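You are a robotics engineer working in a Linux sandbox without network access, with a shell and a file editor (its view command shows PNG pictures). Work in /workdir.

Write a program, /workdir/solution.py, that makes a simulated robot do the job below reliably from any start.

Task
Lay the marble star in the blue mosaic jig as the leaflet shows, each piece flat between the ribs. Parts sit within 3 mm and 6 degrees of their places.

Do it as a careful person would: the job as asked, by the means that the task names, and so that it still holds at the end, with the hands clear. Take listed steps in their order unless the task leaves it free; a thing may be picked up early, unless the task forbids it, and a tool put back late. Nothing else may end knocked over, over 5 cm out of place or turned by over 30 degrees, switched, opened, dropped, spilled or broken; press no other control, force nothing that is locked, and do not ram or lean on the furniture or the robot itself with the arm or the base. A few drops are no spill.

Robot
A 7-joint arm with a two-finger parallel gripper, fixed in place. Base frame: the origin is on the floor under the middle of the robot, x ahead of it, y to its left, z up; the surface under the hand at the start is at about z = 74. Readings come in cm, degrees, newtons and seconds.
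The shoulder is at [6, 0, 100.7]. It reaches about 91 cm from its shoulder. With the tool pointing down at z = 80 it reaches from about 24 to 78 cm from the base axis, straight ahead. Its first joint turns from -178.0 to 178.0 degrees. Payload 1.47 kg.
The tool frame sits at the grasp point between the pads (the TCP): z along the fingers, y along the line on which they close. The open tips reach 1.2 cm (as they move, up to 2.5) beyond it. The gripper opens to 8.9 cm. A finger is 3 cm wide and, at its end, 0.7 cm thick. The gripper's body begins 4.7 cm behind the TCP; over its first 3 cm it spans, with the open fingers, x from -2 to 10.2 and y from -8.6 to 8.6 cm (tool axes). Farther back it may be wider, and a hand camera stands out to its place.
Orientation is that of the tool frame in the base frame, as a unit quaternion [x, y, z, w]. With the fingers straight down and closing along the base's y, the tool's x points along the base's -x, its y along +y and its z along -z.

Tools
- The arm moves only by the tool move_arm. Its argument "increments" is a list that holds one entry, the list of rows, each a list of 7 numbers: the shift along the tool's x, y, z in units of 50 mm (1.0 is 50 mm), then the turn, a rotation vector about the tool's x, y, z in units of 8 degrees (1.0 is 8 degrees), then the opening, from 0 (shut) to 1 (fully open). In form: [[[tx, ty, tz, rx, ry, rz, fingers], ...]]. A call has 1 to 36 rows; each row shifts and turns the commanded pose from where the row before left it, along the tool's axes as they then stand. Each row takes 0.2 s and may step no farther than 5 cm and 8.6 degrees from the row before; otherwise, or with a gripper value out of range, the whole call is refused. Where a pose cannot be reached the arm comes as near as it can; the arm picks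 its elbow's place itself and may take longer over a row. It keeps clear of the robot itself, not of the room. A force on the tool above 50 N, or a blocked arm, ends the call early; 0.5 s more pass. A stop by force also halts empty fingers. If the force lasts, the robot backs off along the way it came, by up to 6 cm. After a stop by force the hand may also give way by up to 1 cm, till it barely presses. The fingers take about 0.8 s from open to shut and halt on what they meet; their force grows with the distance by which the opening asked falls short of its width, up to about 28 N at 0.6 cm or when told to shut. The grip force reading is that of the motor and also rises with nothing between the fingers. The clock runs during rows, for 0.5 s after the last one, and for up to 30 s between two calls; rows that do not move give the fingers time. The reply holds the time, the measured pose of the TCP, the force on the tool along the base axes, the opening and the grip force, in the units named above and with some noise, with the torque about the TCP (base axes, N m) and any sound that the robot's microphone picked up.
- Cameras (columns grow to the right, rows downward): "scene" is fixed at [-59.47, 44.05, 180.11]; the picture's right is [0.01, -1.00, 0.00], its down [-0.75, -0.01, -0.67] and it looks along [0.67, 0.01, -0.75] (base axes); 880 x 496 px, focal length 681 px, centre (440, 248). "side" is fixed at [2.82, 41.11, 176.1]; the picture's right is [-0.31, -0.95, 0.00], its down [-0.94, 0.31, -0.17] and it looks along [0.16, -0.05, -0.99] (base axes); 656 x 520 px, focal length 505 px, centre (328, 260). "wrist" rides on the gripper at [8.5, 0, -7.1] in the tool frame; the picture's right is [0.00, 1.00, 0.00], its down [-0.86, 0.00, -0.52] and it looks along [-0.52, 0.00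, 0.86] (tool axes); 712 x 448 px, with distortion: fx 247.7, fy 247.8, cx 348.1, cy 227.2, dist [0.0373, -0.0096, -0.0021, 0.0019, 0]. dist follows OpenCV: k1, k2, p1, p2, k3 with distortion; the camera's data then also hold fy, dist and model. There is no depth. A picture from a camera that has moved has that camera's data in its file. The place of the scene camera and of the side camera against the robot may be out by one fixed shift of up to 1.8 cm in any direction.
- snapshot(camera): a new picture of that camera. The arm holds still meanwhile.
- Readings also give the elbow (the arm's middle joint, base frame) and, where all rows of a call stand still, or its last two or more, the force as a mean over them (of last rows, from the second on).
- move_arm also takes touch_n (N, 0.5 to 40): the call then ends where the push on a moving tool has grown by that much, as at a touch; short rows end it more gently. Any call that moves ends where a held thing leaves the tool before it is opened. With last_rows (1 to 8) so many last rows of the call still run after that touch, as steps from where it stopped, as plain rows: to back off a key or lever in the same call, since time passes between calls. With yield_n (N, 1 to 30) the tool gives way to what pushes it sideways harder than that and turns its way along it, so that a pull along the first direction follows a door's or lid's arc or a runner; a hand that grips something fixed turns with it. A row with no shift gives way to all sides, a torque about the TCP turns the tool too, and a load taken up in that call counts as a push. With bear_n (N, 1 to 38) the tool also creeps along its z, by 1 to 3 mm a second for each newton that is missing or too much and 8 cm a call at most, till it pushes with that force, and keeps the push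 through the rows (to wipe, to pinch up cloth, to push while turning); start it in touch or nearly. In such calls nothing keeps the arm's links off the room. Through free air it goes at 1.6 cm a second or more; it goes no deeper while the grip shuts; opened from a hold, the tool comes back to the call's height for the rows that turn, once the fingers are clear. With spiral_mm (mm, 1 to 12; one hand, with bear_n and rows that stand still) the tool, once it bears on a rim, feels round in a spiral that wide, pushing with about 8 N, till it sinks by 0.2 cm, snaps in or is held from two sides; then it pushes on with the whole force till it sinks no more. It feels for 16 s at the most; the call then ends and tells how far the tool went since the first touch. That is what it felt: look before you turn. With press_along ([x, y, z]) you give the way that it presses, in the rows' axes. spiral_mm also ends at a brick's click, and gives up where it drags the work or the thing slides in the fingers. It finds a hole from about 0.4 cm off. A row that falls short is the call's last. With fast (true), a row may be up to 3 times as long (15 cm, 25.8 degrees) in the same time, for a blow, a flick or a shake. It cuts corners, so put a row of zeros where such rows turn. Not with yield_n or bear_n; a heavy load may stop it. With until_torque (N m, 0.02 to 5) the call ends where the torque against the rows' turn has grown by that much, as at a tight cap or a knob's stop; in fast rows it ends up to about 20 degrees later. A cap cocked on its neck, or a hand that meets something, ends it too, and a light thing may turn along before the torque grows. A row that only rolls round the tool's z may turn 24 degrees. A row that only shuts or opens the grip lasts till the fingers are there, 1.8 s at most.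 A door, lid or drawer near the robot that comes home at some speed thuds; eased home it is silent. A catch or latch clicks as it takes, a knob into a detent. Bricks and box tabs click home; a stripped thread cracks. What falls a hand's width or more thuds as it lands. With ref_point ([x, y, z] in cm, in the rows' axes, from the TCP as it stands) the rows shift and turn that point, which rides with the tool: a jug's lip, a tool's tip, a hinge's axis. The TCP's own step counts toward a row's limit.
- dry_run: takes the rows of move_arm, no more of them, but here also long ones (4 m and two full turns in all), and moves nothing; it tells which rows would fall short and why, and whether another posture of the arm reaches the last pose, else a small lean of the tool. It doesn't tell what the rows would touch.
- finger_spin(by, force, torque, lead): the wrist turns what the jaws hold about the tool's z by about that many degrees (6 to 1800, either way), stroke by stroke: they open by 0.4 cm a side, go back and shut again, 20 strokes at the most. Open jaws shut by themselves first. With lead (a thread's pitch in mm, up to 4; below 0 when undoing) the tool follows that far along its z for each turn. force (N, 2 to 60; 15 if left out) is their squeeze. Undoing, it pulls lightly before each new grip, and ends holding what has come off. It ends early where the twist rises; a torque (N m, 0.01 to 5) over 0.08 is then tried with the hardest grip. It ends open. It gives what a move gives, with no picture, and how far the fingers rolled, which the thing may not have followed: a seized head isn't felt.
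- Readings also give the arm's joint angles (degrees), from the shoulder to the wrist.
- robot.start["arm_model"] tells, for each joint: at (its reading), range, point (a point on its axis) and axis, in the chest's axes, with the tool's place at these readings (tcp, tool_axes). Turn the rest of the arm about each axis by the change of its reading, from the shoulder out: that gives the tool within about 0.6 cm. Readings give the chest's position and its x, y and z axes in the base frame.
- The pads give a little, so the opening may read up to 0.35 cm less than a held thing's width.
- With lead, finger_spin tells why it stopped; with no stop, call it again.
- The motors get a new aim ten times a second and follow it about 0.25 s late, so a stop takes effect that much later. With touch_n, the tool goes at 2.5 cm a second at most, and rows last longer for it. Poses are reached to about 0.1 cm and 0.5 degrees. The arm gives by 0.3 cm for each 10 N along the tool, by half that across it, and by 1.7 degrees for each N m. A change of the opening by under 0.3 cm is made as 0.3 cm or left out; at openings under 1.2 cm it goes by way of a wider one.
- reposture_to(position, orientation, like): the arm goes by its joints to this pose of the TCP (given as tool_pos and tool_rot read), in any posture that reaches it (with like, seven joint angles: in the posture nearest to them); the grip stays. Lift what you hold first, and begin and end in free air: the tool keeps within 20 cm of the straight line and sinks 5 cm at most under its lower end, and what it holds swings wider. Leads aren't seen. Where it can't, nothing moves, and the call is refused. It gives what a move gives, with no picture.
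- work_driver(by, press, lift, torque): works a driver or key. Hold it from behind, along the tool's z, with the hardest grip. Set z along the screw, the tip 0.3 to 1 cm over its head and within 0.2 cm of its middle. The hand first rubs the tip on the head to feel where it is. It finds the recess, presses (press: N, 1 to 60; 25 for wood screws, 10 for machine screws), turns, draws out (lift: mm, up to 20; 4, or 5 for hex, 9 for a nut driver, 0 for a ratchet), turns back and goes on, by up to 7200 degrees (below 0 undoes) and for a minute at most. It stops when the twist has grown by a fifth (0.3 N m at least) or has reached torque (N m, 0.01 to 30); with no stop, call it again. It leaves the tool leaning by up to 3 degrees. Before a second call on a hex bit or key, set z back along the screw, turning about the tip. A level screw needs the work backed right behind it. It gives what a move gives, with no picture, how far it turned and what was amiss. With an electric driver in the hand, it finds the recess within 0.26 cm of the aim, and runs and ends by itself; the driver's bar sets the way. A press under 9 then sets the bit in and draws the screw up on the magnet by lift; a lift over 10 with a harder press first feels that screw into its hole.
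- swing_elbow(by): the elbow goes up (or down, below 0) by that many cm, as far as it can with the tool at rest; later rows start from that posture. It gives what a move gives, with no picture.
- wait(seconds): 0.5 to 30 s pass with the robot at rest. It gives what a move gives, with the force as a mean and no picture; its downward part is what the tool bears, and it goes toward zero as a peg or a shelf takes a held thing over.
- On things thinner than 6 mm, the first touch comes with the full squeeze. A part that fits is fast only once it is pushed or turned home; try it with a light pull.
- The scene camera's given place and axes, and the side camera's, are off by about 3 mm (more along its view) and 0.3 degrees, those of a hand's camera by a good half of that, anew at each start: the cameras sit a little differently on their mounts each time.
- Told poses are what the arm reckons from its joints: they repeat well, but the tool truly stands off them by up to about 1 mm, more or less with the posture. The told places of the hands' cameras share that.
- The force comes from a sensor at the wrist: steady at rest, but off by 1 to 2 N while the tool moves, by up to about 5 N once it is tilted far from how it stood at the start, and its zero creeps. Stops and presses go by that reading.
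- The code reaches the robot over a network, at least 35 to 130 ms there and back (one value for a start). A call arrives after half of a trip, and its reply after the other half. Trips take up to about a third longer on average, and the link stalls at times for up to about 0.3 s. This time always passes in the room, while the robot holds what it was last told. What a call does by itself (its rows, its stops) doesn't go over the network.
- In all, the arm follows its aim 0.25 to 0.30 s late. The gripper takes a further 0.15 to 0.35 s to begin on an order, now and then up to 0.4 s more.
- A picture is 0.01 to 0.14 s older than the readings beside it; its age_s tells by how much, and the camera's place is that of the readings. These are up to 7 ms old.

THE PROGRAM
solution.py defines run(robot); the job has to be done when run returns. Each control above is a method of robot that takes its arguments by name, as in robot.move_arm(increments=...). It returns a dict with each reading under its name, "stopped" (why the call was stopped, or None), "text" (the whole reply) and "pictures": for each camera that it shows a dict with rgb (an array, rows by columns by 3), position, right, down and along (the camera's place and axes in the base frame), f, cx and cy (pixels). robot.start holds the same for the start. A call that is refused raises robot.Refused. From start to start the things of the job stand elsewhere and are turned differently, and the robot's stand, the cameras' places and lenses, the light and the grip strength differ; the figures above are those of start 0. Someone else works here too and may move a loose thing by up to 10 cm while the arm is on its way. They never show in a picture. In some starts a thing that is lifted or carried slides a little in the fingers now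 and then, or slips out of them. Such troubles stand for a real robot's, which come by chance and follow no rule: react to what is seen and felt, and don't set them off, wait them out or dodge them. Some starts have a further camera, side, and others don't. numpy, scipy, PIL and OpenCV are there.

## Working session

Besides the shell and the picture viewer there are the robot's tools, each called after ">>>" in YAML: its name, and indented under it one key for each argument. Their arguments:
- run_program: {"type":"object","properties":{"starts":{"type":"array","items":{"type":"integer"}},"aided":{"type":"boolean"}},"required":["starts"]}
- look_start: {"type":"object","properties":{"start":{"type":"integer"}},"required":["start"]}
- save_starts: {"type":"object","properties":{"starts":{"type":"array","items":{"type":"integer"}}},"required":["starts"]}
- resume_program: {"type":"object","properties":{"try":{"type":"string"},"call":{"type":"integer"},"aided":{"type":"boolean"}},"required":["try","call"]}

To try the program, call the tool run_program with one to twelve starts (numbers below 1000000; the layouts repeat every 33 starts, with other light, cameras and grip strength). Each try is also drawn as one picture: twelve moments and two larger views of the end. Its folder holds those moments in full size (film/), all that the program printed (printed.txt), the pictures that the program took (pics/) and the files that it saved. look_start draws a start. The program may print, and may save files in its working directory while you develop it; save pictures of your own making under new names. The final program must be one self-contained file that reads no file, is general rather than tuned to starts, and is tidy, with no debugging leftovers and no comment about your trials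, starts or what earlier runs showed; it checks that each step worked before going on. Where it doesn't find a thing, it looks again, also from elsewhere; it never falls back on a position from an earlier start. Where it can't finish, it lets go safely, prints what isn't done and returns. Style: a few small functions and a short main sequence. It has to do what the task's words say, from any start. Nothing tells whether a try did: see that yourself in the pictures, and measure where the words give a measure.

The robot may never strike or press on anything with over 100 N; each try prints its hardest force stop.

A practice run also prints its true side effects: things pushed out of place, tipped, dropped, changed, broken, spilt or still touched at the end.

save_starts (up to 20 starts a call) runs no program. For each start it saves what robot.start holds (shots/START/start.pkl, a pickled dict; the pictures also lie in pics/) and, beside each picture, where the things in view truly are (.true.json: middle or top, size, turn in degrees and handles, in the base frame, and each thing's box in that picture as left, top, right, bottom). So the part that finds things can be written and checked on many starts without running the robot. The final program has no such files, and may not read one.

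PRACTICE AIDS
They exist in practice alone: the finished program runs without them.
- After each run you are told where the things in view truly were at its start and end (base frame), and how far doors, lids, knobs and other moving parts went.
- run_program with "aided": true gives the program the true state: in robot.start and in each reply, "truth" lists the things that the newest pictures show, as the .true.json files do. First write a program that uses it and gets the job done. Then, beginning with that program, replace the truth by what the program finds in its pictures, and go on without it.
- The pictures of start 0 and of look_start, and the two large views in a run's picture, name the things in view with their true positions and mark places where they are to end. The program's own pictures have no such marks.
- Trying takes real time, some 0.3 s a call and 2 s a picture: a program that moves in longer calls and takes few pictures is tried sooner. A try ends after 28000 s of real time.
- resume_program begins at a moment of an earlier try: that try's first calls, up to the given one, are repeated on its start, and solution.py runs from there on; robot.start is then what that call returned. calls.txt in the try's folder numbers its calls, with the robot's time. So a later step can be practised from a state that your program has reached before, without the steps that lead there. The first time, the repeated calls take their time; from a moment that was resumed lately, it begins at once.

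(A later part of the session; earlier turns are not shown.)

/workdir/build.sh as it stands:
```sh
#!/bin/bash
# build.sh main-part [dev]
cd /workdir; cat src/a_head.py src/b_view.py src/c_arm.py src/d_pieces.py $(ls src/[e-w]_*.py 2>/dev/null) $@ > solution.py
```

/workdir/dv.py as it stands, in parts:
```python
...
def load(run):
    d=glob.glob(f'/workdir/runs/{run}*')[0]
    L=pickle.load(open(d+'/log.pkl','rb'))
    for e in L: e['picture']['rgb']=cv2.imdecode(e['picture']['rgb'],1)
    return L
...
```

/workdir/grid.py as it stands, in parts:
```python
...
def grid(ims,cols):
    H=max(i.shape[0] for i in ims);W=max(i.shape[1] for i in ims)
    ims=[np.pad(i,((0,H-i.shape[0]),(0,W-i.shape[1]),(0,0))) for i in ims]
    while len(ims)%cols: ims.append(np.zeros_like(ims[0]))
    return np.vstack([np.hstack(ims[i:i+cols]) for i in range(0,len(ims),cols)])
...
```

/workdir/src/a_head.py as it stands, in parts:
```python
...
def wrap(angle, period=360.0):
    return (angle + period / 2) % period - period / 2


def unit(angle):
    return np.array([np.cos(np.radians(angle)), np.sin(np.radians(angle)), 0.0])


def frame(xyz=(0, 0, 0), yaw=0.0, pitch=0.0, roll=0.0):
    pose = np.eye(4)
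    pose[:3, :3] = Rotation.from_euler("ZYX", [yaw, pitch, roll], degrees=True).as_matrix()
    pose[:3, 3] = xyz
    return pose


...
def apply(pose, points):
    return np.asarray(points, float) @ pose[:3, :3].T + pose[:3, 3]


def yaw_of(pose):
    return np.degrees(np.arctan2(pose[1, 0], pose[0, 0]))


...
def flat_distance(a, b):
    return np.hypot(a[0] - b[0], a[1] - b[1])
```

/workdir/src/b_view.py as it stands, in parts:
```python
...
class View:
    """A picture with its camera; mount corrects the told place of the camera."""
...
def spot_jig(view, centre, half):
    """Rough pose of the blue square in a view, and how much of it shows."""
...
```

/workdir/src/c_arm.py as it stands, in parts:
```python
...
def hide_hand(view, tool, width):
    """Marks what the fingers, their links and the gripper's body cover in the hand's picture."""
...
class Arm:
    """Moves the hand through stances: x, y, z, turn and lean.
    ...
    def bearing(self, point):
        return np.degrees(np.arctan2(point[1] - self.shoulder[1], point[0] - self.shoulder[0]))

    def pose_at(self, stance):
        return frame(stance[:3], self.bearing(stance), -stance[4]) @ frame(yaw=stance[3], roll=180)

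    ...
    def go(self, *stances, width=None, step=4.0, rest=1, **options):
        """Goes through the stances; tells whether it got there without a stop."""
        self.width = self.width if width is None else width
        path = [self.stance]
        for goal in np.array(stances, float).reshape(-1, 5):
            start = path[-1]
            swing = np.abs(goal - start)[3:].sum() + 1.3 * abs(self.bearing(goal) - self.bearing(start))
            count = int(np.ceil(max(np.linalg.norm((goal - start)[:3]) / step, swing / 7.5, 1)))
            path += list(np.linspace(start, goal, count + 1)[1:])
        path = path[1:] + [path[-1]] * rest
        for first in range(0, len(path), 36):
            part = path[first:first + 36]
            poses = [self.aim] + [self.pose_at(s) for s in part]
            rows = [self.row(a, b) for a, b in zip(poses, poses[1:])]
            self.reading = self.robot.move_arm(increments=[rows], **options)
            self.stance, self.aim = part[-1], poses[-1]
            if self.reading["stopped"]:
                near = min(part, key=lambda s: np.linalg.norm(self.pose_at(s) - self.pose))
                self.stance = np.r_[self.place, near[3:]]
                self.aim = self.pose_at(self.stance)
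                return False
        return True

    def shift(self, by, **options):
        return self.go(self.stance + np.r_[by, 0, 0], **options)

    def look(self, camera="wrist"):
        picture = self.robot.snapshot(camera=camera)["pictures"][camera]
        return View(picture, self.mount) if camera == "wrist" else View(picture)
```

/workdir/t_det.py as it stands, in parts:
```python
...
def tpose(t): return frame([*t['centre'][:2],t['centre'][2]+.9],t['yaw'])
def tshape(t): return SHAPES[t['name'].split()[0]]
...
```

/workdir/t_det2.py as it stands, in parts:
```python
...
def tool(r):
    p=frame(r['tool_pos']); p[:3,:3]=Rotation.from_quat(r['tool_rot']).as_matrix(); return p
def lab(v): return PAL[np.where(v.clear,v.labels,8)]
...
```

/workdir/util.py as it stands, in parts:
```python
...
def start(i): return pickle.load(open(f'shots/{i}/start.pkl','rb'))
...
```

```bash
cd /workdir; for f in src/z_dev.py src/x_exp1.py dv.py t_close.py t_close2.py t_det.py t_det2.py; do echo "#### $f"; cat $f; done; ls; ls runs; nproc; free -g
```

```text
#### src/z_dev.py

import pickle as _pickle, time as _time
np.set_printoptions(precision=2,suppress=True,linewidth=200)
class _Spy:
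    def __init__(s, robot):
        s.r=robot; s.start=robot.start; s.Refused=robot.Refused; s.log=[]; s.last=robot.start; s.tag=None; s.n=0
    def __getattr__(s, name):
        f=getattr(s.r,name)
        def call(**kw):
            r=f(**kw); s.n+=1
            if name=='snapshot':
                p=dict(r['pictures'][kw['camera']]); p['rgb']=cv2.imencode('.png',np.asarray(p['rgb']))[1]
                s.log.append(dict(n=s.n,tag=s.tag,camera=kw['camera'],picture=p,truth=r.get('truth'),reading={k:v for k,v in s.last.items() if k not in('pictures','truth','text')}))
            elif 'tool_pos' in r:
                s.last=r
                s.calls.write(f"{s.n} {name} {r['clock']} {r['tool_pos']} w{r['gripper_width']} g{r['gripper_force']} F{r['contact_force']} {np.round(r['joint angles']).astype(int)} {r['stopped'] or ''} {[l for l in r['text'].splitlines() if 'sound' in l or 'hear' in l or 'short' in l] or ''}\n")
            return r
        return call
_run=run
def run(robot):
    global SPY
    SPY=_Spy(robot); SPY.calls=open('moves.txt','w'); t=_time.time()
    import sys,io,builtins
    out=open('out.txt','w')
    globals()['print']=lambda *a,**k: (builtins.print(f'[{SPY.n}]',*a,**k,file=out),out.flush())
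    try: _run(SPY)
    finally:
        _pickle.dump(SPY.log,open('log.pkl','wb')); SPY.calls.close(); print('real s',round(_time.time()-t))
#### src/x_exp1.py
def cells(jig):
    out={}
    out['green']=[jig@frame(unit(a)*4.989+[0,0,FLOOR+THICK],a) for a in (22.5,112.5,202.5,292.5)]
    out['red']=[jig@frame(unit(a)*4.989+[0,0,FLOOR+THICK],a) for a in (67.5,157.5,247.5,337.5)]
    out['white']=[jig@frame(unit(a)*7.35+[0,0,FLOOR+THICK],a+180) for a in (0,90,180,270)]
    out['black']=[jig@frame(unit(a+45)*9.218+[0,0,FLOOR+THICK],a) for a in (0,90,180,270)]
    return out
def press(arm,z0,label):
    s=arm.stance.copy(); s[2]=z0-1.0
    arm.go(s,step=0.1,touch_n=3); z1=arm.place[2]
    arm.shift([0,0,-0.12],rest=3); print(label,'w',arm.reading['gripper_width'],'stop',z1,'pressed',arm.place[2],'tip at',round(arm.place[2]-tip_length(arm.reading['gripper_width']),3),arm.reading['contact_force'])
def run(robot):
    arm=Arm(robot); T=robot.start['truth']
    sc,jig=spot_jig(View(robot.start['pictures']['scene']),(35,15),60); print(sc,jig[:2,3],yaw_of(jig))
    c=jig[:2,3]; views=[]
    arm.go([*c,95,110,0]); sc,jig=spot_jig(arm.look(),c,20); print(sc,jig[:2,3],yaw_of(jig)); c=jig[:2,3]
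    for turn,z in ((135,86),(45,82),(-45,86),(-135,82)):
        arm.go([*c,z,turn,0]); robot.tag='jig'; views.append(arm.look())
    jig,arm.mount,found=calibrate(views,jig); print(jig[:2,3],yaw_of(jig),arm.mount,found)
    _pickle.dump((jig,arm.mount),open('cal.pkl','wb'))
    C=cells(jig); q=C['black'][2]
    for w in (0,3.0):
        arm.go([*q[:2,3],79,wrap(yaw_of(q)-arm.bearing(q[:,3]),90)-90,0],width=w,rest=4); arm.shift([0,0,-1.3]); press(arm,77.3,'floor'); arm.shift([0,0,2])
    arm.go([*c,79,-90,0],width=0,rest=4); arm.shift([0,0,-1]); press(arm,77.6,'hub'); arm.shift([0,0,5])
    depths=iter([1.0,0.6,0.4,0.3, 0.6,0.5,0.4,0.3, 0.6,0.5,0.4,0.3, 0.6,0.5,0.4,0.3])
    for col,W,heads,sym in (('green',3.42,(22.5,-22.5,202.5,157.5),180),('red',3.42,(22.5,-22.5,202.5,157.5),180),('white',3.34,(90,-90),360),('black',5.0,(0,90,180,270),90)):
        for t,cell in zip([t for t in T if t['name'].startswith(col)],C[col]):
            i=T.index(t); d=next(depths); p=np.array(t['centre']); yaw=t['yaw']
            near=lambda p: min((u for u in robot.log[-1]['truth'] if u['name']==t['name']),key=lambda u:flat_distance(u['centre'],p))
            if flat_distance(p,arm.shoulder)>71:
                u=unit(arm.bearing(p)); lean=15; zt=u*np.sin(np.radians(lean))-[0,0,np.cos(np.radians(lean))]
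                top=np.r_[p[:2],75.8]-zt*2.45
                arm.go([*top+[0,0,5],-90,lean],width=0,rest=4); arm.shift([0,0,-4.3]); press(arm,top[2],'drag'); arm.shift([0,0,-0.06])
                for k in range(3): arm.shift(-u*2,step=0.7); print(' drag',arm.place,arm.reading['contact_force'])
                arm.shift([0,0,5]); robot.tag='drag'; arm.look(); t2=near(p-u*6); print('dragged',p,yaw,t2['centre'],t2['yaw']); p=np.array(t2['centre']); yaw=t2['yaw']
                if flat_distance(p,arm.shoulder)>71: continue
            h=min(heads,key=lambda h:abs(abs(wrap(yaw+h-arm.bearing(p)))-125)); turn=wrap(yaw+h-arm.bearing(p))
            zg=TABLE+THICK-d+tip_length(W)
            arm.go([*p[:2],zg+5,turn,0],width=W+1.4); robot.tag=('hover',col); arm.look()
            t2=near(p); p=np.array(t2['centre']); turn+=wrap(t2['yaw']-yaw,sym)
            arm.go([*p[:2],zg+5,turn,0],[*p[:2],zg,turn,0],step=2); robot.tag=('low',col); arm.look()
            arm.go(width=W-0.8,rest=4); r=arm.reading; robot.tag=('grip',col); arm.look()
            ok=arm.shift([0,0,3.5],step=1.5); robot.tag=('lift',col); arm.look(); t2=near(p)
            print(col,'d',d,'grip',r['gripper_width'],r['gripper_force'],r['contact_force'],'lift',ok,arm.reading['gripper_width'],np.array(t2['centre'])-arm.place,t2['tilt'],wrap(t2['yaw']+h-yaw_of(arm.pose),sym).round(1))
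            if not ok or arm.reading['gripper_width']<W-0.5: arm.go(width=W+1.4); continue
            turns=[wrap(yaw_of(cell)+h+k-arm.bearing(cell[:,3])) for k in range(0,360,sym)]
            turn2=min(turns,key=lambda a:abs(a-turn))
            ok=arm.go([*cell[:2,3],zg+3.5,turn2,0]); robot.tag=('over',col); arm.look(); t2=near(cell[:,3])
            print('   over',ok,np.array(t2['centre'])-arm.place,t2['tilt'])
            arm.go([*cell[:2,3],TABLE+FLOOR+THICK+tip_length(W)+0.4,turn2,0],step=1.5); robot.tag=('pre',col); arm.look()
            press(arm,TABLE+FLOOR+THICK+tip_length(W)-(d if col=='green' else 0),'   place'); arm.shift([0,0,0.15])
            arm.go(width=W+0.5,rest=3); arm.shift([0,0,3],step=1.5); robot.tag=('done',col); arm.look(); t2=near(cell[:,3])
            print('   done',(np.array(t2['centre'])-cell[:3,3]),wrap(t2['yaw']-yaw_of(cell),sym).round(1),t2['tilt'],t2['foot_top_z'])
    arm.go([*c,90,90,0],width=FULL_OPEN); robot.tag='end'; arm.look()
#### dv.py
import pickle,cv2,numpy as np,glob,importlib,sys,os
from grid import grid
np.set_printoptions(precision=2,suppress=True,linewidth=200)
def load(run):
    d=glob.glob(f'/workdir/runs/{run}*')[0]
    L=pickle.load(open(d+'/log.pkl','rb'))
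    for e in L: e['picture']['rgb']=cv2.imdecode(e['picture']['rgb'],1)
    return L
def img(e,box=None,S=1):
    im=e['picture']['rgb'][:,:,::-1]
    if box: im=im[box[1]:box[3],box[0]:box[2]]
    im=cv2.resize(im,None,fx=S,fy=S,interpolation=cv2.INTER_CUBIC) if S!=1 else im.copy()
    cv2.putText(im,f"{e['n']} {e['tag'] or ''}",(3,14),0,0.45,(0,255,255),1)
    return im
def show(run,ns,cols=3,box=None,S=1,out='v/a.png'):
    L={e['n']:e for e in load(run)}
    cv2.imwrite(out,grid([img(L[n],box,S) for n in ns],cols))
#### t_close.py
from t_det2 import *
L=load('005'); jig,mount=pickle.load(open('runs/005_start0/cal.pkl','rb'))
# recalibrate with a laterally moved view included
V=[View(e['picture']) for e in L if e['tag']=='jig']+[View(e['picture']) for e in L if e['n'] in (35,27)]
jig,mount,f=calibrate(V,jig); print(jig[:2,3],yaw_of(jig),mount,f)
def view(e):
    v=View(e['picture'],mount); hide_hand(v,tool(e['reading']),e['reading']['gripper_width']); return v
E={e['n']:e for e in L}
ims=[]
for n in (29,33,160):
    e=E[n]; v=view(e); T=tool(e['reading']); w=e['reading']['gripper_width']; S=4
    im=img(e,(270,190,430,370),S)
    for x in (-1.5,-1,0,1,1.5):
        for dz in (0,-.5,-1,-2,-3):
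            for y in (-w/2,w/2,w/2+.7):
                u=(v.project(apply(T,[x,y,tip_length(w)+dz]))-[270,190]+.5)*S
                cv2.circle(im,(int(u[0]),int(u[1])),2,(0,255,255) if dz else (0,0,255),-1)
    ims.append(im)
cv2.imwrite('v/a.png',grid(ims,3))
for e in L:
    if not isinstance(e['tag'],tuple) or e['n']>200 or e['tag'][0] not in('hover','lift','over','done'): continue
    k,col=e['tag']; v=view(e); T=tool(e['reading']); t=min((t for t in e['truth'] if t['name'].startswith(col)),key=lambda t:flat_distance(t['centre'],T[:,3]))
    P=tpose(t); g=nudged(P,[.15,-.1,0,0,0,1.5])
    p,sc=fit_piece([v],SHAPES[col],g); p2,sc2=fit_piece([v],SHAPES[col],g,np.array([1,1,1,.01,.01,10])); p3,sc3=fit_piece([v],SHAPES[col],g,np.array([1,1,1,10,10,10]))
    d=lambda p:T[:3,:3].T@(p-P)[:3,3]
    print(e['n'],k[0],col[0],d(p)[:2],round(wrap(yaw_of(p)-t['yaw']),1),round(sc,2),round(likeness(v,col,p) or -1,2),'|',d(p2),round(sc2,2),'|',d(p3),round(tilt_of(p3),1),round(sc3,2))
#### t_close2.py
from t_det2 import *
L=load('005'); jig,mount=pickle.load(open('runs/005_start0/cal.pkl','rb'))
V=[View(e['picture']) for e in L if e['tag']=='jig']+[View(e['picture']) for e in L if e['n'] in (35,27)]
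jig,mount,f=calibrate(V,jig)
def view(e):
    v=View(e['picture'],mount); hide_hand(v,tool(e['reading']),e['reading']['gripper_width']); return v
E={e['n']:e for e in L}
def crop(e,v,sh,P,S=6,half=(55,85),m=None):
    c=v.project(P[:3,3]-[0,0,.5]).astype(int); o=np.maximum(c-half,0); im=img(e,(*o,*(o+2*np.array(half))),S)
    for dz,col in ((0,(0,255,255)),(THICK,(255,255,0))):
        for a,s in zip(sh.corners,sh.sides):
            for u in (v.project(apply(P,a+np.linspace(0,1,10)[:,None]*s-[0,0,dz]))-o+.5)*S: cv2.circle(im,(int(u[0]),int(u[1])),1,col,-1)
    if m is not None:
        for r in m:
            u=(r[3:5]-o+.5)*S; cv2.circle(im,(int(u[0]),int(u[1])),3,(0,0,255) if r[7]>0 else (255,0,255),-1)
    return im
if __name__=='__main__':
  ims=[]
  for n in (29,84,156):
    e=E[n]; v=view(e); T=tool(e['reading']); col=e['tag'][1]
    t=min((t for t in e['truth'] if t['name'].startswith(col)),key=lambda t:flat_distance(t['centre'],T[:,3])); P=tpose(t)
    ims.append(crop(e,v,SHAPES[col],P,5,m=match_piece(v,SHAPES[col],P,3)))
  cv2.imwrite('v/a.png',grid(ims,3))
#### t_det.py
from solution import *
from dv import *
import json,time
def tpose(t): return frame([*t['centre'][:2],t['centre'][2]+.9],t['yaw'])
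def tshape(t): return SHAPES[t['name'].split()[0]]
def draw(im,v,shape,pose,col,S=1):
    cv2.polylines(im,[np.int32(((v.project(apply(pose,shape.corners))+.5)*S-.5)*16)],True,col,1,cv2.LINE_AA,4)
if __name__=='__main__':
    ims=[]
    for i in (0,3,5,8):
        s=pickle.load(open(f'shots/{i}/start.pkl','rb')); T=json.load(open(f'shots/{i}/pics/000_scene.true.json'))['things']
        c=np.mean([t['centre'] for t in T],0)
        v=View(s['pictures']['wrist']); t0=time.time()
        G=outline_guesses(v,c,40,(DIAMOND,TRIANGLE,SQUARE),75.8); t1=time.time()
        im=s['pictures']['wrist']['rgb'][:,:,::-1].copy(); o=[]
        for sh,p in G:
            p,sc=fit_piece([v],sh,p)
            d=min(flat_distance(t['centre'],p[:,3]) for t in T if tshape(t) is sh)
            o.append((d<0.7,round(sc,2)))
            if sc>0.5: draw(im,v,sh,p,(0,255,0) if d<.7 else (0,0,255))
        print(i,len(G),round(t1-t0,1),round(time.time()-t1,1),sorted(float(b) for a,b in o if a),sorted(float(b) for a,b in o if not a)[-8:]); ims.append(im)
    cv2.imwrite('v/a.png',grid(ims,2))
#### t_det2.py
from t_det import *
PAL=np.uint8([(90,170,220),(255,100,0),(0,160,0),(0,0,255),(255,255,255),(140,140,140),(0,0,0),(255,0,255),(60,60,0)])
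def tool(r):
    p=frame(r['tool_pos']); p[:3,:3]=Rotation.from_quat(r['tool_rot']).as_matrix(); return p
def lab(v): return PAL[np.where(v.clear,v.labels,8)]
def mask_on(im,v):
    cs=cv2.findContours(v.clear,cv2.RETR_LIST,1)[0]; cv2.drawContours(im,cs,-1,(0,255,255),1); return im
if __name__=='__main__':
    ims=[]
    for i in range(33):
        s=pickle.load(open(f'shots/{i}/start.pkl','rb')); T=json.load(open(f'shots/{i}/pics/000_scene.true.json'))['things']
        c=np.load(f'v/j{i}.npy')[:2,3]
        v=View(s['pictures']['wrist']); hide_hand(v,tool(s),8.88); t0=time.time()
        G=spot_pieces([v],list(SHAPES),c,40)
        im=s['pictures']['wrist']['rgb'][:,:,::-1].copy(); o=[]
        for p in G:
            d=min(flat_distance(t['centre'],p.place) for t in T if t['name'].startswith(p.colour))
            o.append((d<0.8,round(float(p.score),2),p.colour[0]))
            draw(im,v,p.shape,p.pose,(0,255,0) if d<.8 else (0,0,255))
        vis=sum(likeness(v,t['name'].split()[0],tpose(t)) is not None for t in T)
        print(i,round(time.time()-t0,1),vis,sum(a for a,*_ in o),sorted(b for a,*b in o if a)[:3],sorted(b for a,*b in o if not a)[-3:])
        if i in(3,5): ims+=[mask_on(im,v),lab(v)]
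    cv2.imwrite('v/a.png',grid(ims,2))
base.py
build.sh
dv.py
grid.py
jiggeo.py
mont.py
pics
runs
shots
solution.py
src
start0
t_close.py
t_close2.py
t_col.py
t_det.py
t_det2.py
util.py
v
003_start0
004_start0
005_start0
2
               total        used        free      shared  buff/cache   available
Mem:               3           0           3           0           0           3
Swap:              0           0           0
```

```bash
cd /workdir; ./build.sh; python t_close2.py; ls runs/005_start0 runs/005_start0/pics | head -40; cat shots/0/pics/000_scene.true.json | head -c 1500
```

```text
runs/005_start0:
cal.pkl
calls.txt
film
film.png
log.pkl
moves.txt
out.txt
pics
printed.txt
solution.py

runs/005_start0/pics:
000_scene.json
000_scene.png
000_side.json
000_side.png
000_wrist.json
000_wrist.png
002_wrist.json
002_wrist.png
004_wrist.json
004_wrist.png
007_wrist.json
007_wrist.png
009_wrist.json
009_wrist.png
012_wrist.json
012_wrist.png
033_wrist.json
033_wrist.png
035_wrist.json
035_wrist.png
038_wrist.json
038_wrist.png
040_wrist.json
040_wrist.png
042_wrist.json
042_wrist.png
045_wrist.json
{"time_s": 0.0, "things": [{"name": "green marble diamond", "centre": [11.3, 40.3, 74.9], "size": [8.9, 3.7, 1.8], "yaw": 146.0, "tilt": 0, "foot_top_z": [74.0, 75.8], "box": [443, 318, 470, 356]}, {"name": "red marble diamond", "centre": [16.5, 58.8, 74.9], "size": [8.9, 3.7, 1.8], "yaw": 132.0, "tilt": 0, "foot_top_z": [74.0, 75.8], "box": [339, 298, 378, 328]}, {"name": "green marble diamond", "centre": [40.2, 33.0, 74.9], "size": [8.9, 3.7, 1.8], "yaw": 51.0, "tilt": 0, "foot_top_z": [74.0, 75.8], "box": [473, 212, 507, 237]}, {"name": "red marble diamond", "centre": [49.6, 45.4, 74.9], "size": [8.9, 3.7, 1.8], "yaw": 125.0, "tilt": 0, "foot_top_z": [74.0, 75.8], "box":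 [416, 183, 449, 204]}, {"name": "green marble diamond", "centre": [46.7, 38.6, 74.9], "size": [8.9, 3.7, 1.8], "yaw": 134.0, "tilt": 0, "foot_top_z": [74.0, 75.8], "box": [449, 191, 478, 215]}, {"name": "red marble diamond", "centre": [28.2, 24.1, 74.9], "size": [8.9, 3.7, 1.8], "yaw": 49.0, "tilt": 0, "foot_top_z": [74.0, 75.8], "box": [518, 255, 555, 282]}, {"name": "green marble diamond", "centre": [26.0, 32.5, 74.9], "size": [8.9, 3.7, 1.8], "yaw": -156.0, "tilt": 0, "foot_top_z": [74.0, 75.8], "box": [486, 258, 506, 295]}, {"name": "red marble diamond", "centre": [15.2, 28.6, 74.9], "size": [8.9, 3.7, 1.8], "yaw": 147.0, "tilt": 0, "foot_top_z": [74.0, 75.8], "box": [506, 303, 530, 340]}, {"name": "white marble triangle", "centre": [12.4, 51.6, 74.9], "size": [3.3, 6.7, 1.8], "yaw": -176.0, "tilt": 0,
```

View /workdir/v/a.png

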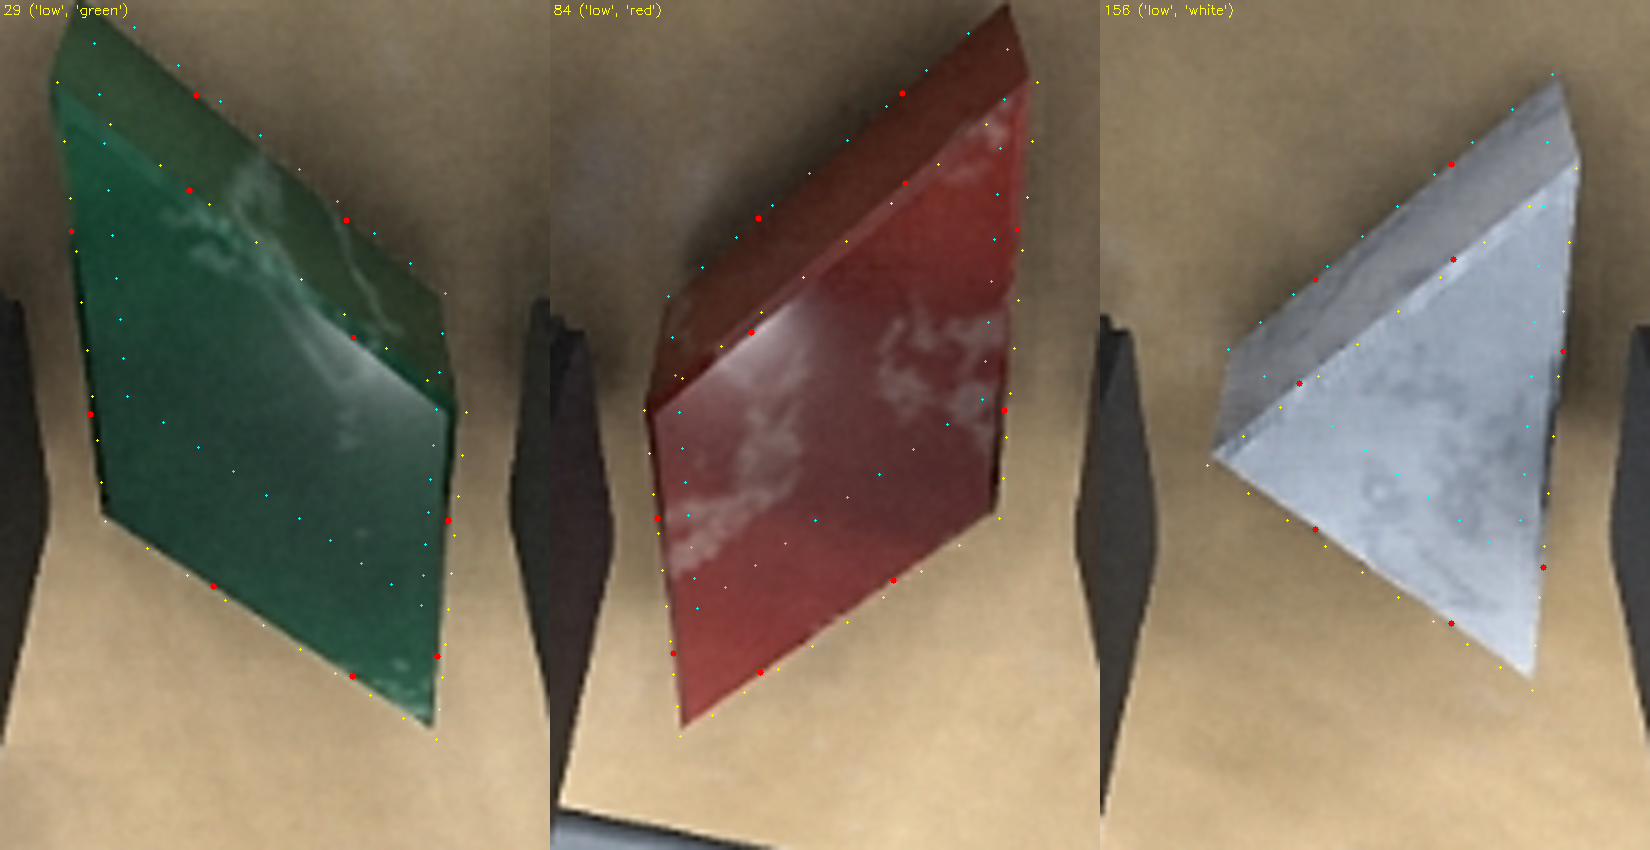

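View /workdir/start0/pics/000_scene.png

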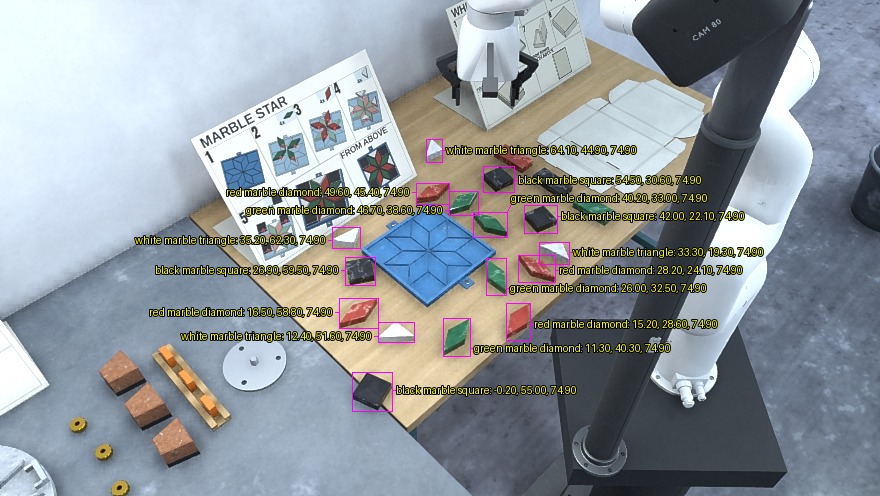

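```bash
cd /workdir; grep -n "drag" runs/005_start0/out.txt | head -20; cat > t_lay.py <<'EOF'
from t_det import *
def poly(t): return apply(tpose(t),tshape(t).corners)[:,:2]
def dist(P,Q):
    def d(P,Q):
        pts=np.vstack([np.linspace(a,b,15) for a,b in zip(P,np.roll(P,-1,0))])
        return min(-cv2.pointPolygonTest(np.float32(Q),(float(x),float(y)),True) for x,y in pts)
    return min(d(P,Q),d(Q,P))
rows=[];far=[]
for i in range(33):
    T=json.load(open(f'shots/{i}/pics/000_scene.true.json'))['things']; s=pickle.load(open(f'shots/{i}/start.pkl','rb'))
    J=np.load(f'v/j{i}.npy')
    for t in T:
        sh=tshape(t); best=-9
        for g in sh.grips:
            F=tpose(t)@frame(yaw=g); c=9
            for sgn in (1,-1):
                f=apply(F,[(-1.5,sgn*sh.width/2,0),(1.5,sgn*sh.width/2,0),(1.5,sgn*(sh.width/2+.1),0),(-1.5,sgn*(sh.width/2+.1),0)])[:,:2]
                for u in T:
                    if u is not t and flat_distance(u['centre'],t['centre'])<14: c=min(c,dist(f,poly(u)))
            best=max(best,c)
        p=np.array(t['centre'][:2])-[6,0]
        rows.append((i,best,np.hypot(*p),np.degrees(np.arctan2(p[1],p[0])),flat_distance(t['centre'],J[:,3])))
    if i<33: print(i,len(T),np.round(s['tool_pos']),'side' in s['pictures'],np.round(J[:2,3]),end=' | ')
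R=np.array(rows); print()
for k,n in enumerate(['room','r','bearing','from jig']): print(n,np.percentile(R[:,k+1],[0,1,5,25,50,75,95,99,100]))
print(R[R[:,1]<1.6]); print(R[R[:,2]>76])
EOF
python t_lay.py
```

```text
45:[213] drag w 0.0 stop 77.2 pressed 77.12 tip at 74.693 [0.2, 0.1, 0.0]
46:[215]  drag [61.31 40.13 77.04] [0.2, -0.2, -0.1]
47:[216]  drag [59.58 39.02 77.03] [0.0, -0.1, 0.2]
48:[217]  drag [57.86 37.97 76.95] [0.3, -0.1, 0.0]
49:[219] dragged [64.1 44.9 74.9] 80.0 [64.1, 44.9, 74.9] 80.0
0 16 [ 39.  36. 108.] True [33. 48.] | 1 16 [  7.  46. 104.] True [41. 46.] | 2 16 [ 34.  38. 105.] True [40. 46.] | 3 16 [ 38.  10. 108.] True [51. -1.] | 4 16 [ 16.  48. 102.] True [32. 46.] | 5 16 [ 11.  34. 101.] True [32. 47.] | 6 16 [ 47.  22. 108.] True [36. 49.] | 7 16 [48. 24. 99.] True [55. 15.] | 8 16 [ 26.  45. 105.] True [36. 42.] | 9 16 [  3.  40. 106.] True [38. 40.] | 10 16 [ 22.  36. 105.] True [56. 19.] | 11 16 [ 40. -21. 108.] True [54. 14.] | 12 16 [ 44.  30. 100.] True [51. 19.] | 13 16 [ 45. -12.  98.] True [50.  4.] | 14 16 [ 43.  24. 101.] True [57. 19.] | 15 16 [ 45.  10. 101.] True [55. 15.] | 16 16 [ 50.  -4. 105.] True [54. 19.] | 17 16 [ 38. -10. 108.] True [56. 14.] | 18 16 [ 38.  18. 101.] True [44. 41.] | 19 16 [ 41.  20. 103.] True [51.  4.] | 20 16 [  8.  40. 105.] True [35. 49.] | 21 16 [  7.  42. 100.] True [28. 50.] | 22 16 [ 9. 38. 99.] True [39. 47.] | 23 16 [ 41.  23. 107.] True [61. 10.] | 24 16 [ 39.  -1. 105.] True [51.  3.] | 25 16 [ 41.  26. 104.] True [51. -1.] | 26 16 [47. 26. 99.] True [55. 11.] | 27 16 [ 48.  24. 102.] True [51. 20.] | 28 16 [22. 43. 99.] True [32. 47.] | 29 16 [ 44.  30. 101.] True [40. 38.] | 30 16 [ 47.   4. 100.] True [42. 43.] | 31 16 [ 39.  34. 108.] True [33. 54.] | 32 16 [ 39.  32. 108.] True [51.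  4.] | 
room [1.44 1.96 2.6  3.64 4.69 5.87 8.69 9.   9.  ]
r [22.77 26.5  30.38 40.63 51.44 62.63 73.42 78.53 84.05]
bearing [-45.57 -37.48 -21.18  14.73  35.15  57.87  84.01  93.29  97.77]
from jig [12.   13.38 14.81 18.55 22.81 27.41 32.88 35.41 36.83]
[[ 1.    1.55 61.99 37.92 16.2 ]
 [30.    1.44 74.35 30.29 28.87]]
[[  1.     7.3   79.12  72.11  31.19]
 [  2.     3.97  76.28  71.18  28.07]
 [  6.     5.72  81.45  73.01  29.47]
 [  8.     9.    76.04  31.12  34.98]
 [  9.     9.    76.38  26.43  36.83]
 [ 11.     9.    80.28  29.89  33.83]
 [ 18.     6.33  76.87  67.27  30.57]
 [ 22.     7.47  82.82  36.7   33.89]
 [ 23.     9.    76.55 -15.69  36.17]
 [ 23.     9.    82.11  26.16  31.55]
 [ 28.     3.55  76.93  75.86  28.79]
 [ 31.     9.    84.05  71.69  25.81]]
```

```bash
cd /workdir; python - <<'EOF'
import re
s=open('src/c_arm.py').read()
s=s.replace("""                self.stance = np.r_[self.place, near[3:]]
                self.aim = self.pose_at(self.stance)
""","""                self.stance = np.r_[self.place, near[3:]]
                self.stance[3] += wrap(yaw_of(self.pose) - yaw_of(self.pose_at(self.stance)))
                self.aim = self.pose
""")
open('src/c_arm.py','w').write(s)
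EOF
cat > src/x_exp2.py <<'EOF'
def err(arm,label):
    d=np.linalg.inv(arm.aim)@arm.pose; b=frame(yaw=arm.bearing(arm.place))[:3,:3].T
    print(label,'rtz mm',10*b@(arm.place-arm.aim[:3,3]),'rot',b@arm.aim[:3,:3]@Rotation.from_matrix(d[:3,:3]).as_rotvec(degrees=True),'F',arm.reading['contact_force'],'el',np.round(b@(np.array(arm.reading['elbow'])-arm.shoulder))[1])
def run(robot):
    arm=Arm(robot); T=robot.start['truth']; rng=np.random.default_rng(0)
    sc,jig=spot_jig(View(robot.start['pictures']['scene']),(35,15),60); c=jig[:2,3]
    arm.go([*c,95,110,0],width=3)
    for k in range(8):
        s=np.r_[c+rng.uniform(-7,7,2),82,rng.uniform(-170,170),0]
        arm.go(s); err(arm,'big')
        arm.go(rest=4); err(arm,'  rest')
        arm.shift([0,0,-1.5],step=0.5); err(arm,'  down')
        for j in range(3):
            p=arm.place; d=rng.uniform(-.08,.08,2); b=frame(yaw=arm.bearing(arm.place))[:3,:3].T
            arm.shift([*d,0]); print('     small asked',10*b@[*d,0],'got',10*b@(arm.place-p))
        err(arm,'  after')
        arm.shift([0,0,-0.6],step=0.1,touch_n=3); err(arm,'  slow')
    t=max(T,key=lambda t:flat_distance(t['centre'],arm.shoulder)); p=np.array(t['centre'])
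    arm.go([*c,84,-90,0],width=0)
    for k,(lean,push) in enumerate(((15,5),(0,3),(0,8))):
        u=unit(arm.bearing(p)); zt=u*np.sin(np.radians(lean))-[0,0,np.cos(np.radians(lean))]
        top=np.r_[p[:2],75.8]-zt*2.45
        arm.go([*top+[0,0,5],-90,lean],width=0,rest=2); err(arm,'above'); arm.shift([0,0,-4.3]); ok=arm.shift([0,0,-1.5],step=0.1,touch_n=3); print('touch',ok,arm.place,top)
        arm.go(bear_n=push,rest=3); print(arm.reading['text'])
        arm.shift(-u*(6 if k==0 else 3),step=0.7,bear_n=push); print(arm.reading['text'])
        arm.shift([0,0,5]); err(arm,'lifted'); arm.aim=arm.pose; robot.tag='drag'; arm.look()
        t2=min((u for u in robot.log[-1]['truth'] if u['name']==t['name']),key=lambda u:flat_distance(u['centre'],p)); print('dragged',p,t['yaw'],t2['centre'],t2['yaw'],flat_distance(p,t2['centre'])); p=np.array(t2['centre'])
    arm.go([*c,90,-90,0])
EOF
./build.sh src/x_exp2.py src/z_dev.py
```

```text
(no output)
```

>>> run_program:
  starts: [0]
  aided: true

```text
start 0: the program ran to its end; ended at 136 s after 81 calls; force stops 0; side effects: none; picture: runs/006_start0/film.png
truly, at the start (base frame, cm): green marble diamond middle [11.3, 40.3, 74.9], turned 146.0 degrees; red marble diamond middle [16.5, 58.8, 74.9], turned 132.0 degrees; green marble diamond middle [40.2, 33.0, 74.9], turned 51.0 degrees; red marble diamond middle [49.6, 45.4, 74.9], turned 125.0 degrees; green marble diamond middle [46.7, 38.6, 74.9], turned 134.0 degrees; red marble diamond middle [28.2, 24.1, 74.9], turned 49.0 degrees; green marble diamond middle [26.0, 32.5, 74.9], turned -156.0 degrees; red marble diamond middle [15.2, 28.6, 74.9], turned 147.0 degrees; white marble triangle middle [12.4, 51.6, 74.9], turned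 -176.0 degrees; white marble triangle middle [33.3, 19.3, 74.9], turned 147.0 degrees; white marble triangle middle [35.2, 62.3, 74.9], turned 36.0 degrees; white marble triangle middle [64.1, 44.9, 74.9], turned 80.0 degrees; black marble square middle [-0.2, 55.0, 74.9], turned 154.0 degrees; black marble square middle [42.0, 22.1, 74.9], turned 120.0 degrees; black marble square middle [26.9, 59.5, 74.9], turned 105.0 degrees; black marble square middle [54.5, 30.6, 74.9], turned -56.0 degrees
truly, at the end (base frame, cm): green marble diamond middle [11.3, 40.3, 74.9], turned 146.0 degrees; red marble diamond middle [16.5, 58.8, 74.9], turned 132.0 degrees; green marble diamond middle [40.2, 33.0, 74.9], turned 51.0 degrees; red marble diamond middle [49.6, 45.4, 74.9], turned 125.0 degrees; green marble diamond middle [46.7, 38.6, 74.9], turned 134.0 degrees; red marble diamond middle [28.2, 24.1, 74.9], turned 49.0 degrees; green marble diamond middle [26.0, 32.5, 74.9], turned -156.0 degrees; red marble diamond middle [15.2, 28.6, 74.9], turned 147.0 degrees; white marble triangle middle [12.4, 51.6, 74.9], turned -176.0 degrees; white marble triangle middle [33.3, 19.3, 74.9], turned 147.0 degrees; white marble triangle middle [35.2, 62.3, 74.9], turned 36.0 degrees; white marble triangle middle [63.8, 44.7, 74.9], turned 74.0 degrees; black marble square middle [-0.2, 55.0, 74.9], turned 154.0 degrees; black marble square middle [42.0, 22.1, 74.9], turned 120.0 degrees; black marble square middle [26.9, 59.5, 74.9], turned 105.0 degrees; black marble square middle [54.5, 30.6, 74.9], turned -56.0 degrees
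```

```bash
cd /workdir; cut -c1-170 runs/006_start0/out.txt | grep -v -e "^joint" -e "^chest" -e "^elbow" -e "^tool_rot" -e "^gripper" -e "^clock"
```

```text
[3] big rtz mm [ 0.04 -0.37  0.8 ] rot [-0.05  0.25  0.06] F [-0.1, 0.1, -0.1] el 5.0
[4]   rest rtz mm [ 0.04 -0.37  0.9 ] rot [-0.05  0.25  0.14] F [-0.1, 0.0, 0.1] el 5.0
[5]   down rtz mm [-0.02 -0.28  0.1 ] rot [-0.05  0.25  0.14] F [-0.1, -0.1, 0.2] el 5.0
[6]      small asked [-0.01  0.92  0.  ] got [0.2  1.33 0.4 ]
[7]      small asked [ 0.51 -0.46  0.  ] got [ 0.52 -0.97 -0.1 ]
[8]      small asked [ 0.26 -0.27  0.  ] got [0. 0. 0.]
[8]   after rtz mm [-0.05 -0.12  0.4 ] rot [-0.05  0.25  0.12] F [0.2, 0.1, 0.2] el 5.0
[9]   slow rtz mm [0.09 0.21 0.4 ] rot [-0.05  0.25  0.12] F [0.0, 0.2, -0.2] el 5.0
[10] big rtz mm [ 0.19 -0.7   0.5 ] rot [0.09 0.21 0.27] F [0.1, 0.3, -0.2] el 6.0
[11]   rest rtz mm [-0.11 -0.42  0.4 ] rot [0.09 0.21 0.27] F [0.0, 0.3, -0.2] el 6.0
[12]   down rtz mm [-0.39 -0.36  0.3 ] rot [ 0.09  0.21 -0.31] F [0.0, 0.2, -0.3] el 6.0
[13]      small asked [-0.32 -0.89  0.  ] got [ 0.54 -0.84  0.1 ]
[14]      small asked [-0.24 -0.59  0.  ] got [-0.79 -0.63  0.  ]
[15]      small asked [ 0.37 -0.45  0.  ] got [ 0.38 -0.59  0.  ]
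[15]   after rtz mm [-0.07 -0.48  0.4 ] rot [ 0.09  0.21 -0.13] F [0.1, 0.2, 0.2] el 6.0
[16]   slow rtz mm [ 0.13 -0.6   0.4 ] rot [ 0.09  0.21 -0.13] F [0.1, -0.1, 0.1] el 6.0
[17] big rtz mm [-0.32  0.01  0.3 ] rot [-0.11  0.04  0.17] F [0.1, 0.0, 0.4] el 5.0
[18]   rest rtz mm [-0.23 -0.17  0.2 ] rot [0.04 0.11 0.17] F [0.1, -0.1, 0.3] el 5.0
[19]   down rtz mm [ 0.13 -0.2   0.3 ] rot [0.04 0.11 0.17] F [0.2, -0.2, 0.1] el 5.0
[20]      small asked [-0.04  0.66  0.  ] got [ 0.   0.  -0.1]
[21]      small asked [ 0.27 -0.12  0.  ] got [-0.05  0.09  0.  ]
[22]      small asked [0.62 0.54 0.  ] got [0.55 1.31 0.  ]
[22]   after rtz mm [-0.21  0.12  0.2 ] rot [0.04 0.11 0.05] F [0.2, 0.1, 0.2] el 5.0
[23]   slow rtz mm [ 0.34 -0.49  0.5 ] rot [0.04 0.11 0.05] F [-0.3, 0.2, 0.1] el 5.0
[24] big rtz mm [ 0.35 -0.47  0.7 ] rot [-0.12 -0.22 -0.08] F [0.1, -0.2, 0.2] el -2.0
[25]   rest rtz mm [ 0.37 -0.33  0.7 ] rot [-0.12 -0.11 -0.08] F [0.1, -0.2, 0.2] el -2.0
[26]   down rtz mm [ 0.54 -0.22  0.3 ] rot [-0.12 -0.11 -0.08] F [-0.1, -0.2, 0.3] el -2.0
[27]      small asked [ 0.02 -0.35  0.  ] got [ 0.06 -0.08  0.2 ]
[28]      small asked [-0.04  0.68  0.  ] got [ 0.   0.  -0.1]
[29]      small asked [-0.23 -0.2   0.  ] got [0. 0. 0.]
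[29]   after rtz mm [ 0.84 -0.43  0.4 ] rot [-0.12 -0.11 -0.1 ] F [-0.2, -0.2, 0.2] el -2.0
[30]   slow rtz mm [ 0.23 -0.24  0.3 ] rot [-0.12 -0.11 -0.1 ] F [-0.1, 0.2, 0.3] el -2.0
[31] big rtz mm [-0.26 -0.    0.1 ] rot [-0.18 -0.32 -0.26] F [0.0, -0.2, 0.0] el -6.0
[32]   rest rtz mm [-0.17 -0.18  0.3 ] rot [-0.18 -0.32 -0.26] F [-0.1, -0.1, 0.0] el -6.0
[33]   down rtz mm [ 0.47 -0.53  0.6 ] rot [-0.18 -0.32  0.1 ] F [-0.1, 0.1, 0.3] el -7.0
[34]      small asked [-0.    0.25  0.  ] got [-0.31 -0.05 -0.3 ]
[35]      small asked [0.   0.32 0.  ] got [-0.5   0.75  0.1 ]
[36]      small asked [-0.27  0.15  0.  ] got [ 0.05 -0.09 -0.1 ]
[36]   after rtz mm [-0.03 -0.64  0.3 ] rot [-0.18 -0.32  0.03] F [0.1, -0.4, 0.6] el -7.0
[37]   slow rtz mm [ 0.01 -0.73  0.  ] rot [-0.18 -0.32  0.03] F [0.2, -0.1, 0.0] el -7.0
[38] big rtz mm [0.06 0.09 0.  ] rot [-0.14 -0.22 -0.19] F [-0.1, 0.3, 0.0] el -2.0
[39]   rest rtz mm [0.14 0.15 0.  ] rot [-0.14 -0.22 -0.02] F [-0.1, 0.2, 0.1] el -2.0
[40]   down rtz mm [ 0.36 -0.31 -0.2 ] rot [-0.13 -0.1  -0.02] F [0.0, -0.2, 0.3] el -2.0
[41]      small asked [0.03 0.85 0.  ] got [-0.12  1.16  0.1 ]
[42]      small asked [-0.06 -0.62  0.  ] got [ 0.   0.  -0.1]
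[43]      small asked [-0.2  -0.91  0.  ] got [-0.14 -1.48  0.1 ]
[43]   after rtz mm [ 0.33  0.04 -0.1 ] rot [-0.14 -0.22  0.05] F [0.2, 0.1, 0.1] el -2.0
[44]   slow rtz mm [-0.09 -0.4   0.5 ] rot [-0.14 -0.22  0.05] F [0.3, -0.2, 0.2] el -2.0
[45] big rtz mm [-0.48 -0.45 -0.1 ] rot [ 0.   -0.   -0.06] F [-0.4, 0.1, 0.1] el -0.0
[46]   rest rtz mm [-0.34 -0.48 -0.2 ] rot [ 0.   -0.    0.09] F [-0.4, 0.2, 0.1] el -0.0
[47]   down rtz mm [ 0.07 -0.59  0.1 ] rot [ 0.   -0.    0.09] F [-0.1, -0.1, 0.2] el -0.0
[48]      small asked [-0.13 -0.63  0.  ] got [0.  0.  0.2]
[49]      small asked [-0.5   0.54  0.  ] got [0. 0. 0.]
[50]      small asked [-0.81  0.08  0.  ] got [-1.2   0.45  0.  ]
[50]   after rtz mm [ 0.31 -0.13  0.3 ] rot [ 0.   -0.    0.09] F [-0.1, 0.3, 0.2] el -0.0
[51]   slow rtz mm [0.07 0.08 0.4 ] rot [0.07 0.09 0.09] F [-0.2, -0.1, 0.3] el -0.0
[52] big rtz mm [ 0.4  -0.28  0.4 ] rot [-0.11 -0.12  0.14] F [-0.4, 0.0, 0.2] el -3.0
[53]   rest rtz mm [ 0.26 -0.25  0.4 ] rot [-0.11 -0.12  0.04] F [-0.4, 0.1, 0.1] el -3.0
[54]   down rtz mm [ 0.54 -0.31 -0.1 ] rot [-0.11 -0.12  0.04] F [-0.2, 0.3, 0.2] el -2.0
[55]      small asked [0.34 0.79 0.  ] got [-0.65  1.01  0.4 ]
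[56]      small asked [-0.65 -0.16  0.  ] got [-0.03 -0.14 -0.1 ]
[57]      small asked [0.69 0.19 0.  ] got [0. 0. 0.]
[57]   after rtz mm [-0.52 -0.26  0.2 ] rot [-0.11 -0.12 -0.05] F [0.0, 0.0, 0.1] el -2.0
[58]   slow rtz mm [0.33 0.27 0.3 ] rot [-0.11 -0.12 -0.05] F [-0.2, -0.2, 0.0] el -2.0
[60] above rtz mm [ 0.38 -0.19  1.23] rot [-0.1   0.35 -0.01] F [0.2, 0.0, 0.1] el 3.0
[62] touch False [63.6  44.49 78.29] [63.6  44.51 78.17]
[63] clock: 111.0
tool_pos: [63.67, 44.53, 78.26]
contact_force: [-1.8, -1.6, 5.5]
mean force: [-1.52, -1.35, 4.9]
torque: [-0.03, 0.15, 0.03]
[64] clock: 113.6
tool_pos: [59.16, 41.07, 76.61]
contact_force: [0.1, -0.4, 0.4]
torque: [0.05, 0.03, 0.02]
[65] lifted rtz mm [  4.47  -0.06 -16.5 ] rot [-0.07  0.1  -0.15] F [0.2, 0.0, 0.2] el 4.0
[66] dragged [64.1 44.9 74.9] 80.0 [64.0, 44.8, 74.9] 78.0 0.14142135623730648
[67] above rtz mm [-7.87 -0.37 -0.2 ] rot [-0.01 -1.79  0.01] F [0.1, -0.2, 0.2] el 1.0
[69] touch False [63.56 44.45 78.27] [64.   44.8  78.25]
[70] clock: 121.1
tool_pos: [63.46, 44.45, 78.25]
contact_force: [0.9, 1.0, 2.1]
torque: [-0.02, 0.06, 0.0]
out of reach, approached as far as the arm can: row 1 (row 1: the arm is stretched; short by 0.0 cm and 1.0 degrees)
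[71] clock: 123.0
tool_pos: [61.1, 42.57, 77.95]
contact_force: [0.2, 0.0, 0.3]
torque: [0.01, 0.02, 0.0]
[72] lifted rtz mm [-1.44  0.53 -2.8 ] rot [-0.16 -0.46  0.05] F [-0.1, 0.0, 0.2] el 2.0
[73] dragged [64.  44.8 74.9] 80.0 [63.8, 44.7, 74.9] 76.0 0.22360679774997896
[74] above rtz mm [-9.37 -0.35 -1.8 ] rot [ 0.2  -0.16  0.08] F [0.0, -0.1, 0.8] el 0.0
[76] touch False [63.11 44.12 78.24] [63.8  44.7  78.25]
[77] clock: 130.4
tool_pos: [63.16, 44.16, 78.23]
contact_force: [-1.9, -2.3, 7.8]
mean force: [-1.88, -1.98, 6.78]
torque: [-0.07, 0.06, -0.01]
[78] clock: 132.2
tool_pos: [60.64, 42.32, 77.24]
contact_force: [-0.1, 0.1, -0.1]
torque: [-0.01, -0.02, 0.0]
[79] lifted rtz mm [ -0.35  -0.67 -10.1 ] rot [ 0.05 -0.1   0.  ] F [-0.2, -0.4, 0.4] el 2.0
[80] dragged [63.8 44.7 74.9] 80.0 [63.8, 44.7, 74.9] 74.0 0.0
[81] real s 71
```

```bash
cd /workdir; ./build.sh; cat > t_b.py <<'EOF'
from t_det2 import *
ims=[]
print({tuple(np.round(np.add(s['chest position'],s['arm_model']['point'][1]),0)) for s in (pickle.load(open(f'shots/{i}/start.pkl','rb')) for i in range(33))})
for i in (1,3,11,22,23,31):
    s=pickle.load(open(f'shots/{i}/start.pkl','rb'))
    v=View(s['pictures']['wrist']); hide_hand(v,tool(s),8.88)
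    ims+=[cv2.resize(x,None,fx=.55,fy=.55,interpolation=cv2.INTER_AREA) for x in(s['pictures']['wrist']['rgb'][:,:,::-1],lab(v))]
cv2.imwrite('v/a.png',grid(ims,4))
EOF
python t_b.py
```

```text
{(np.float64(6.0), np.float64(0.0), np.float64(101.0))}
```

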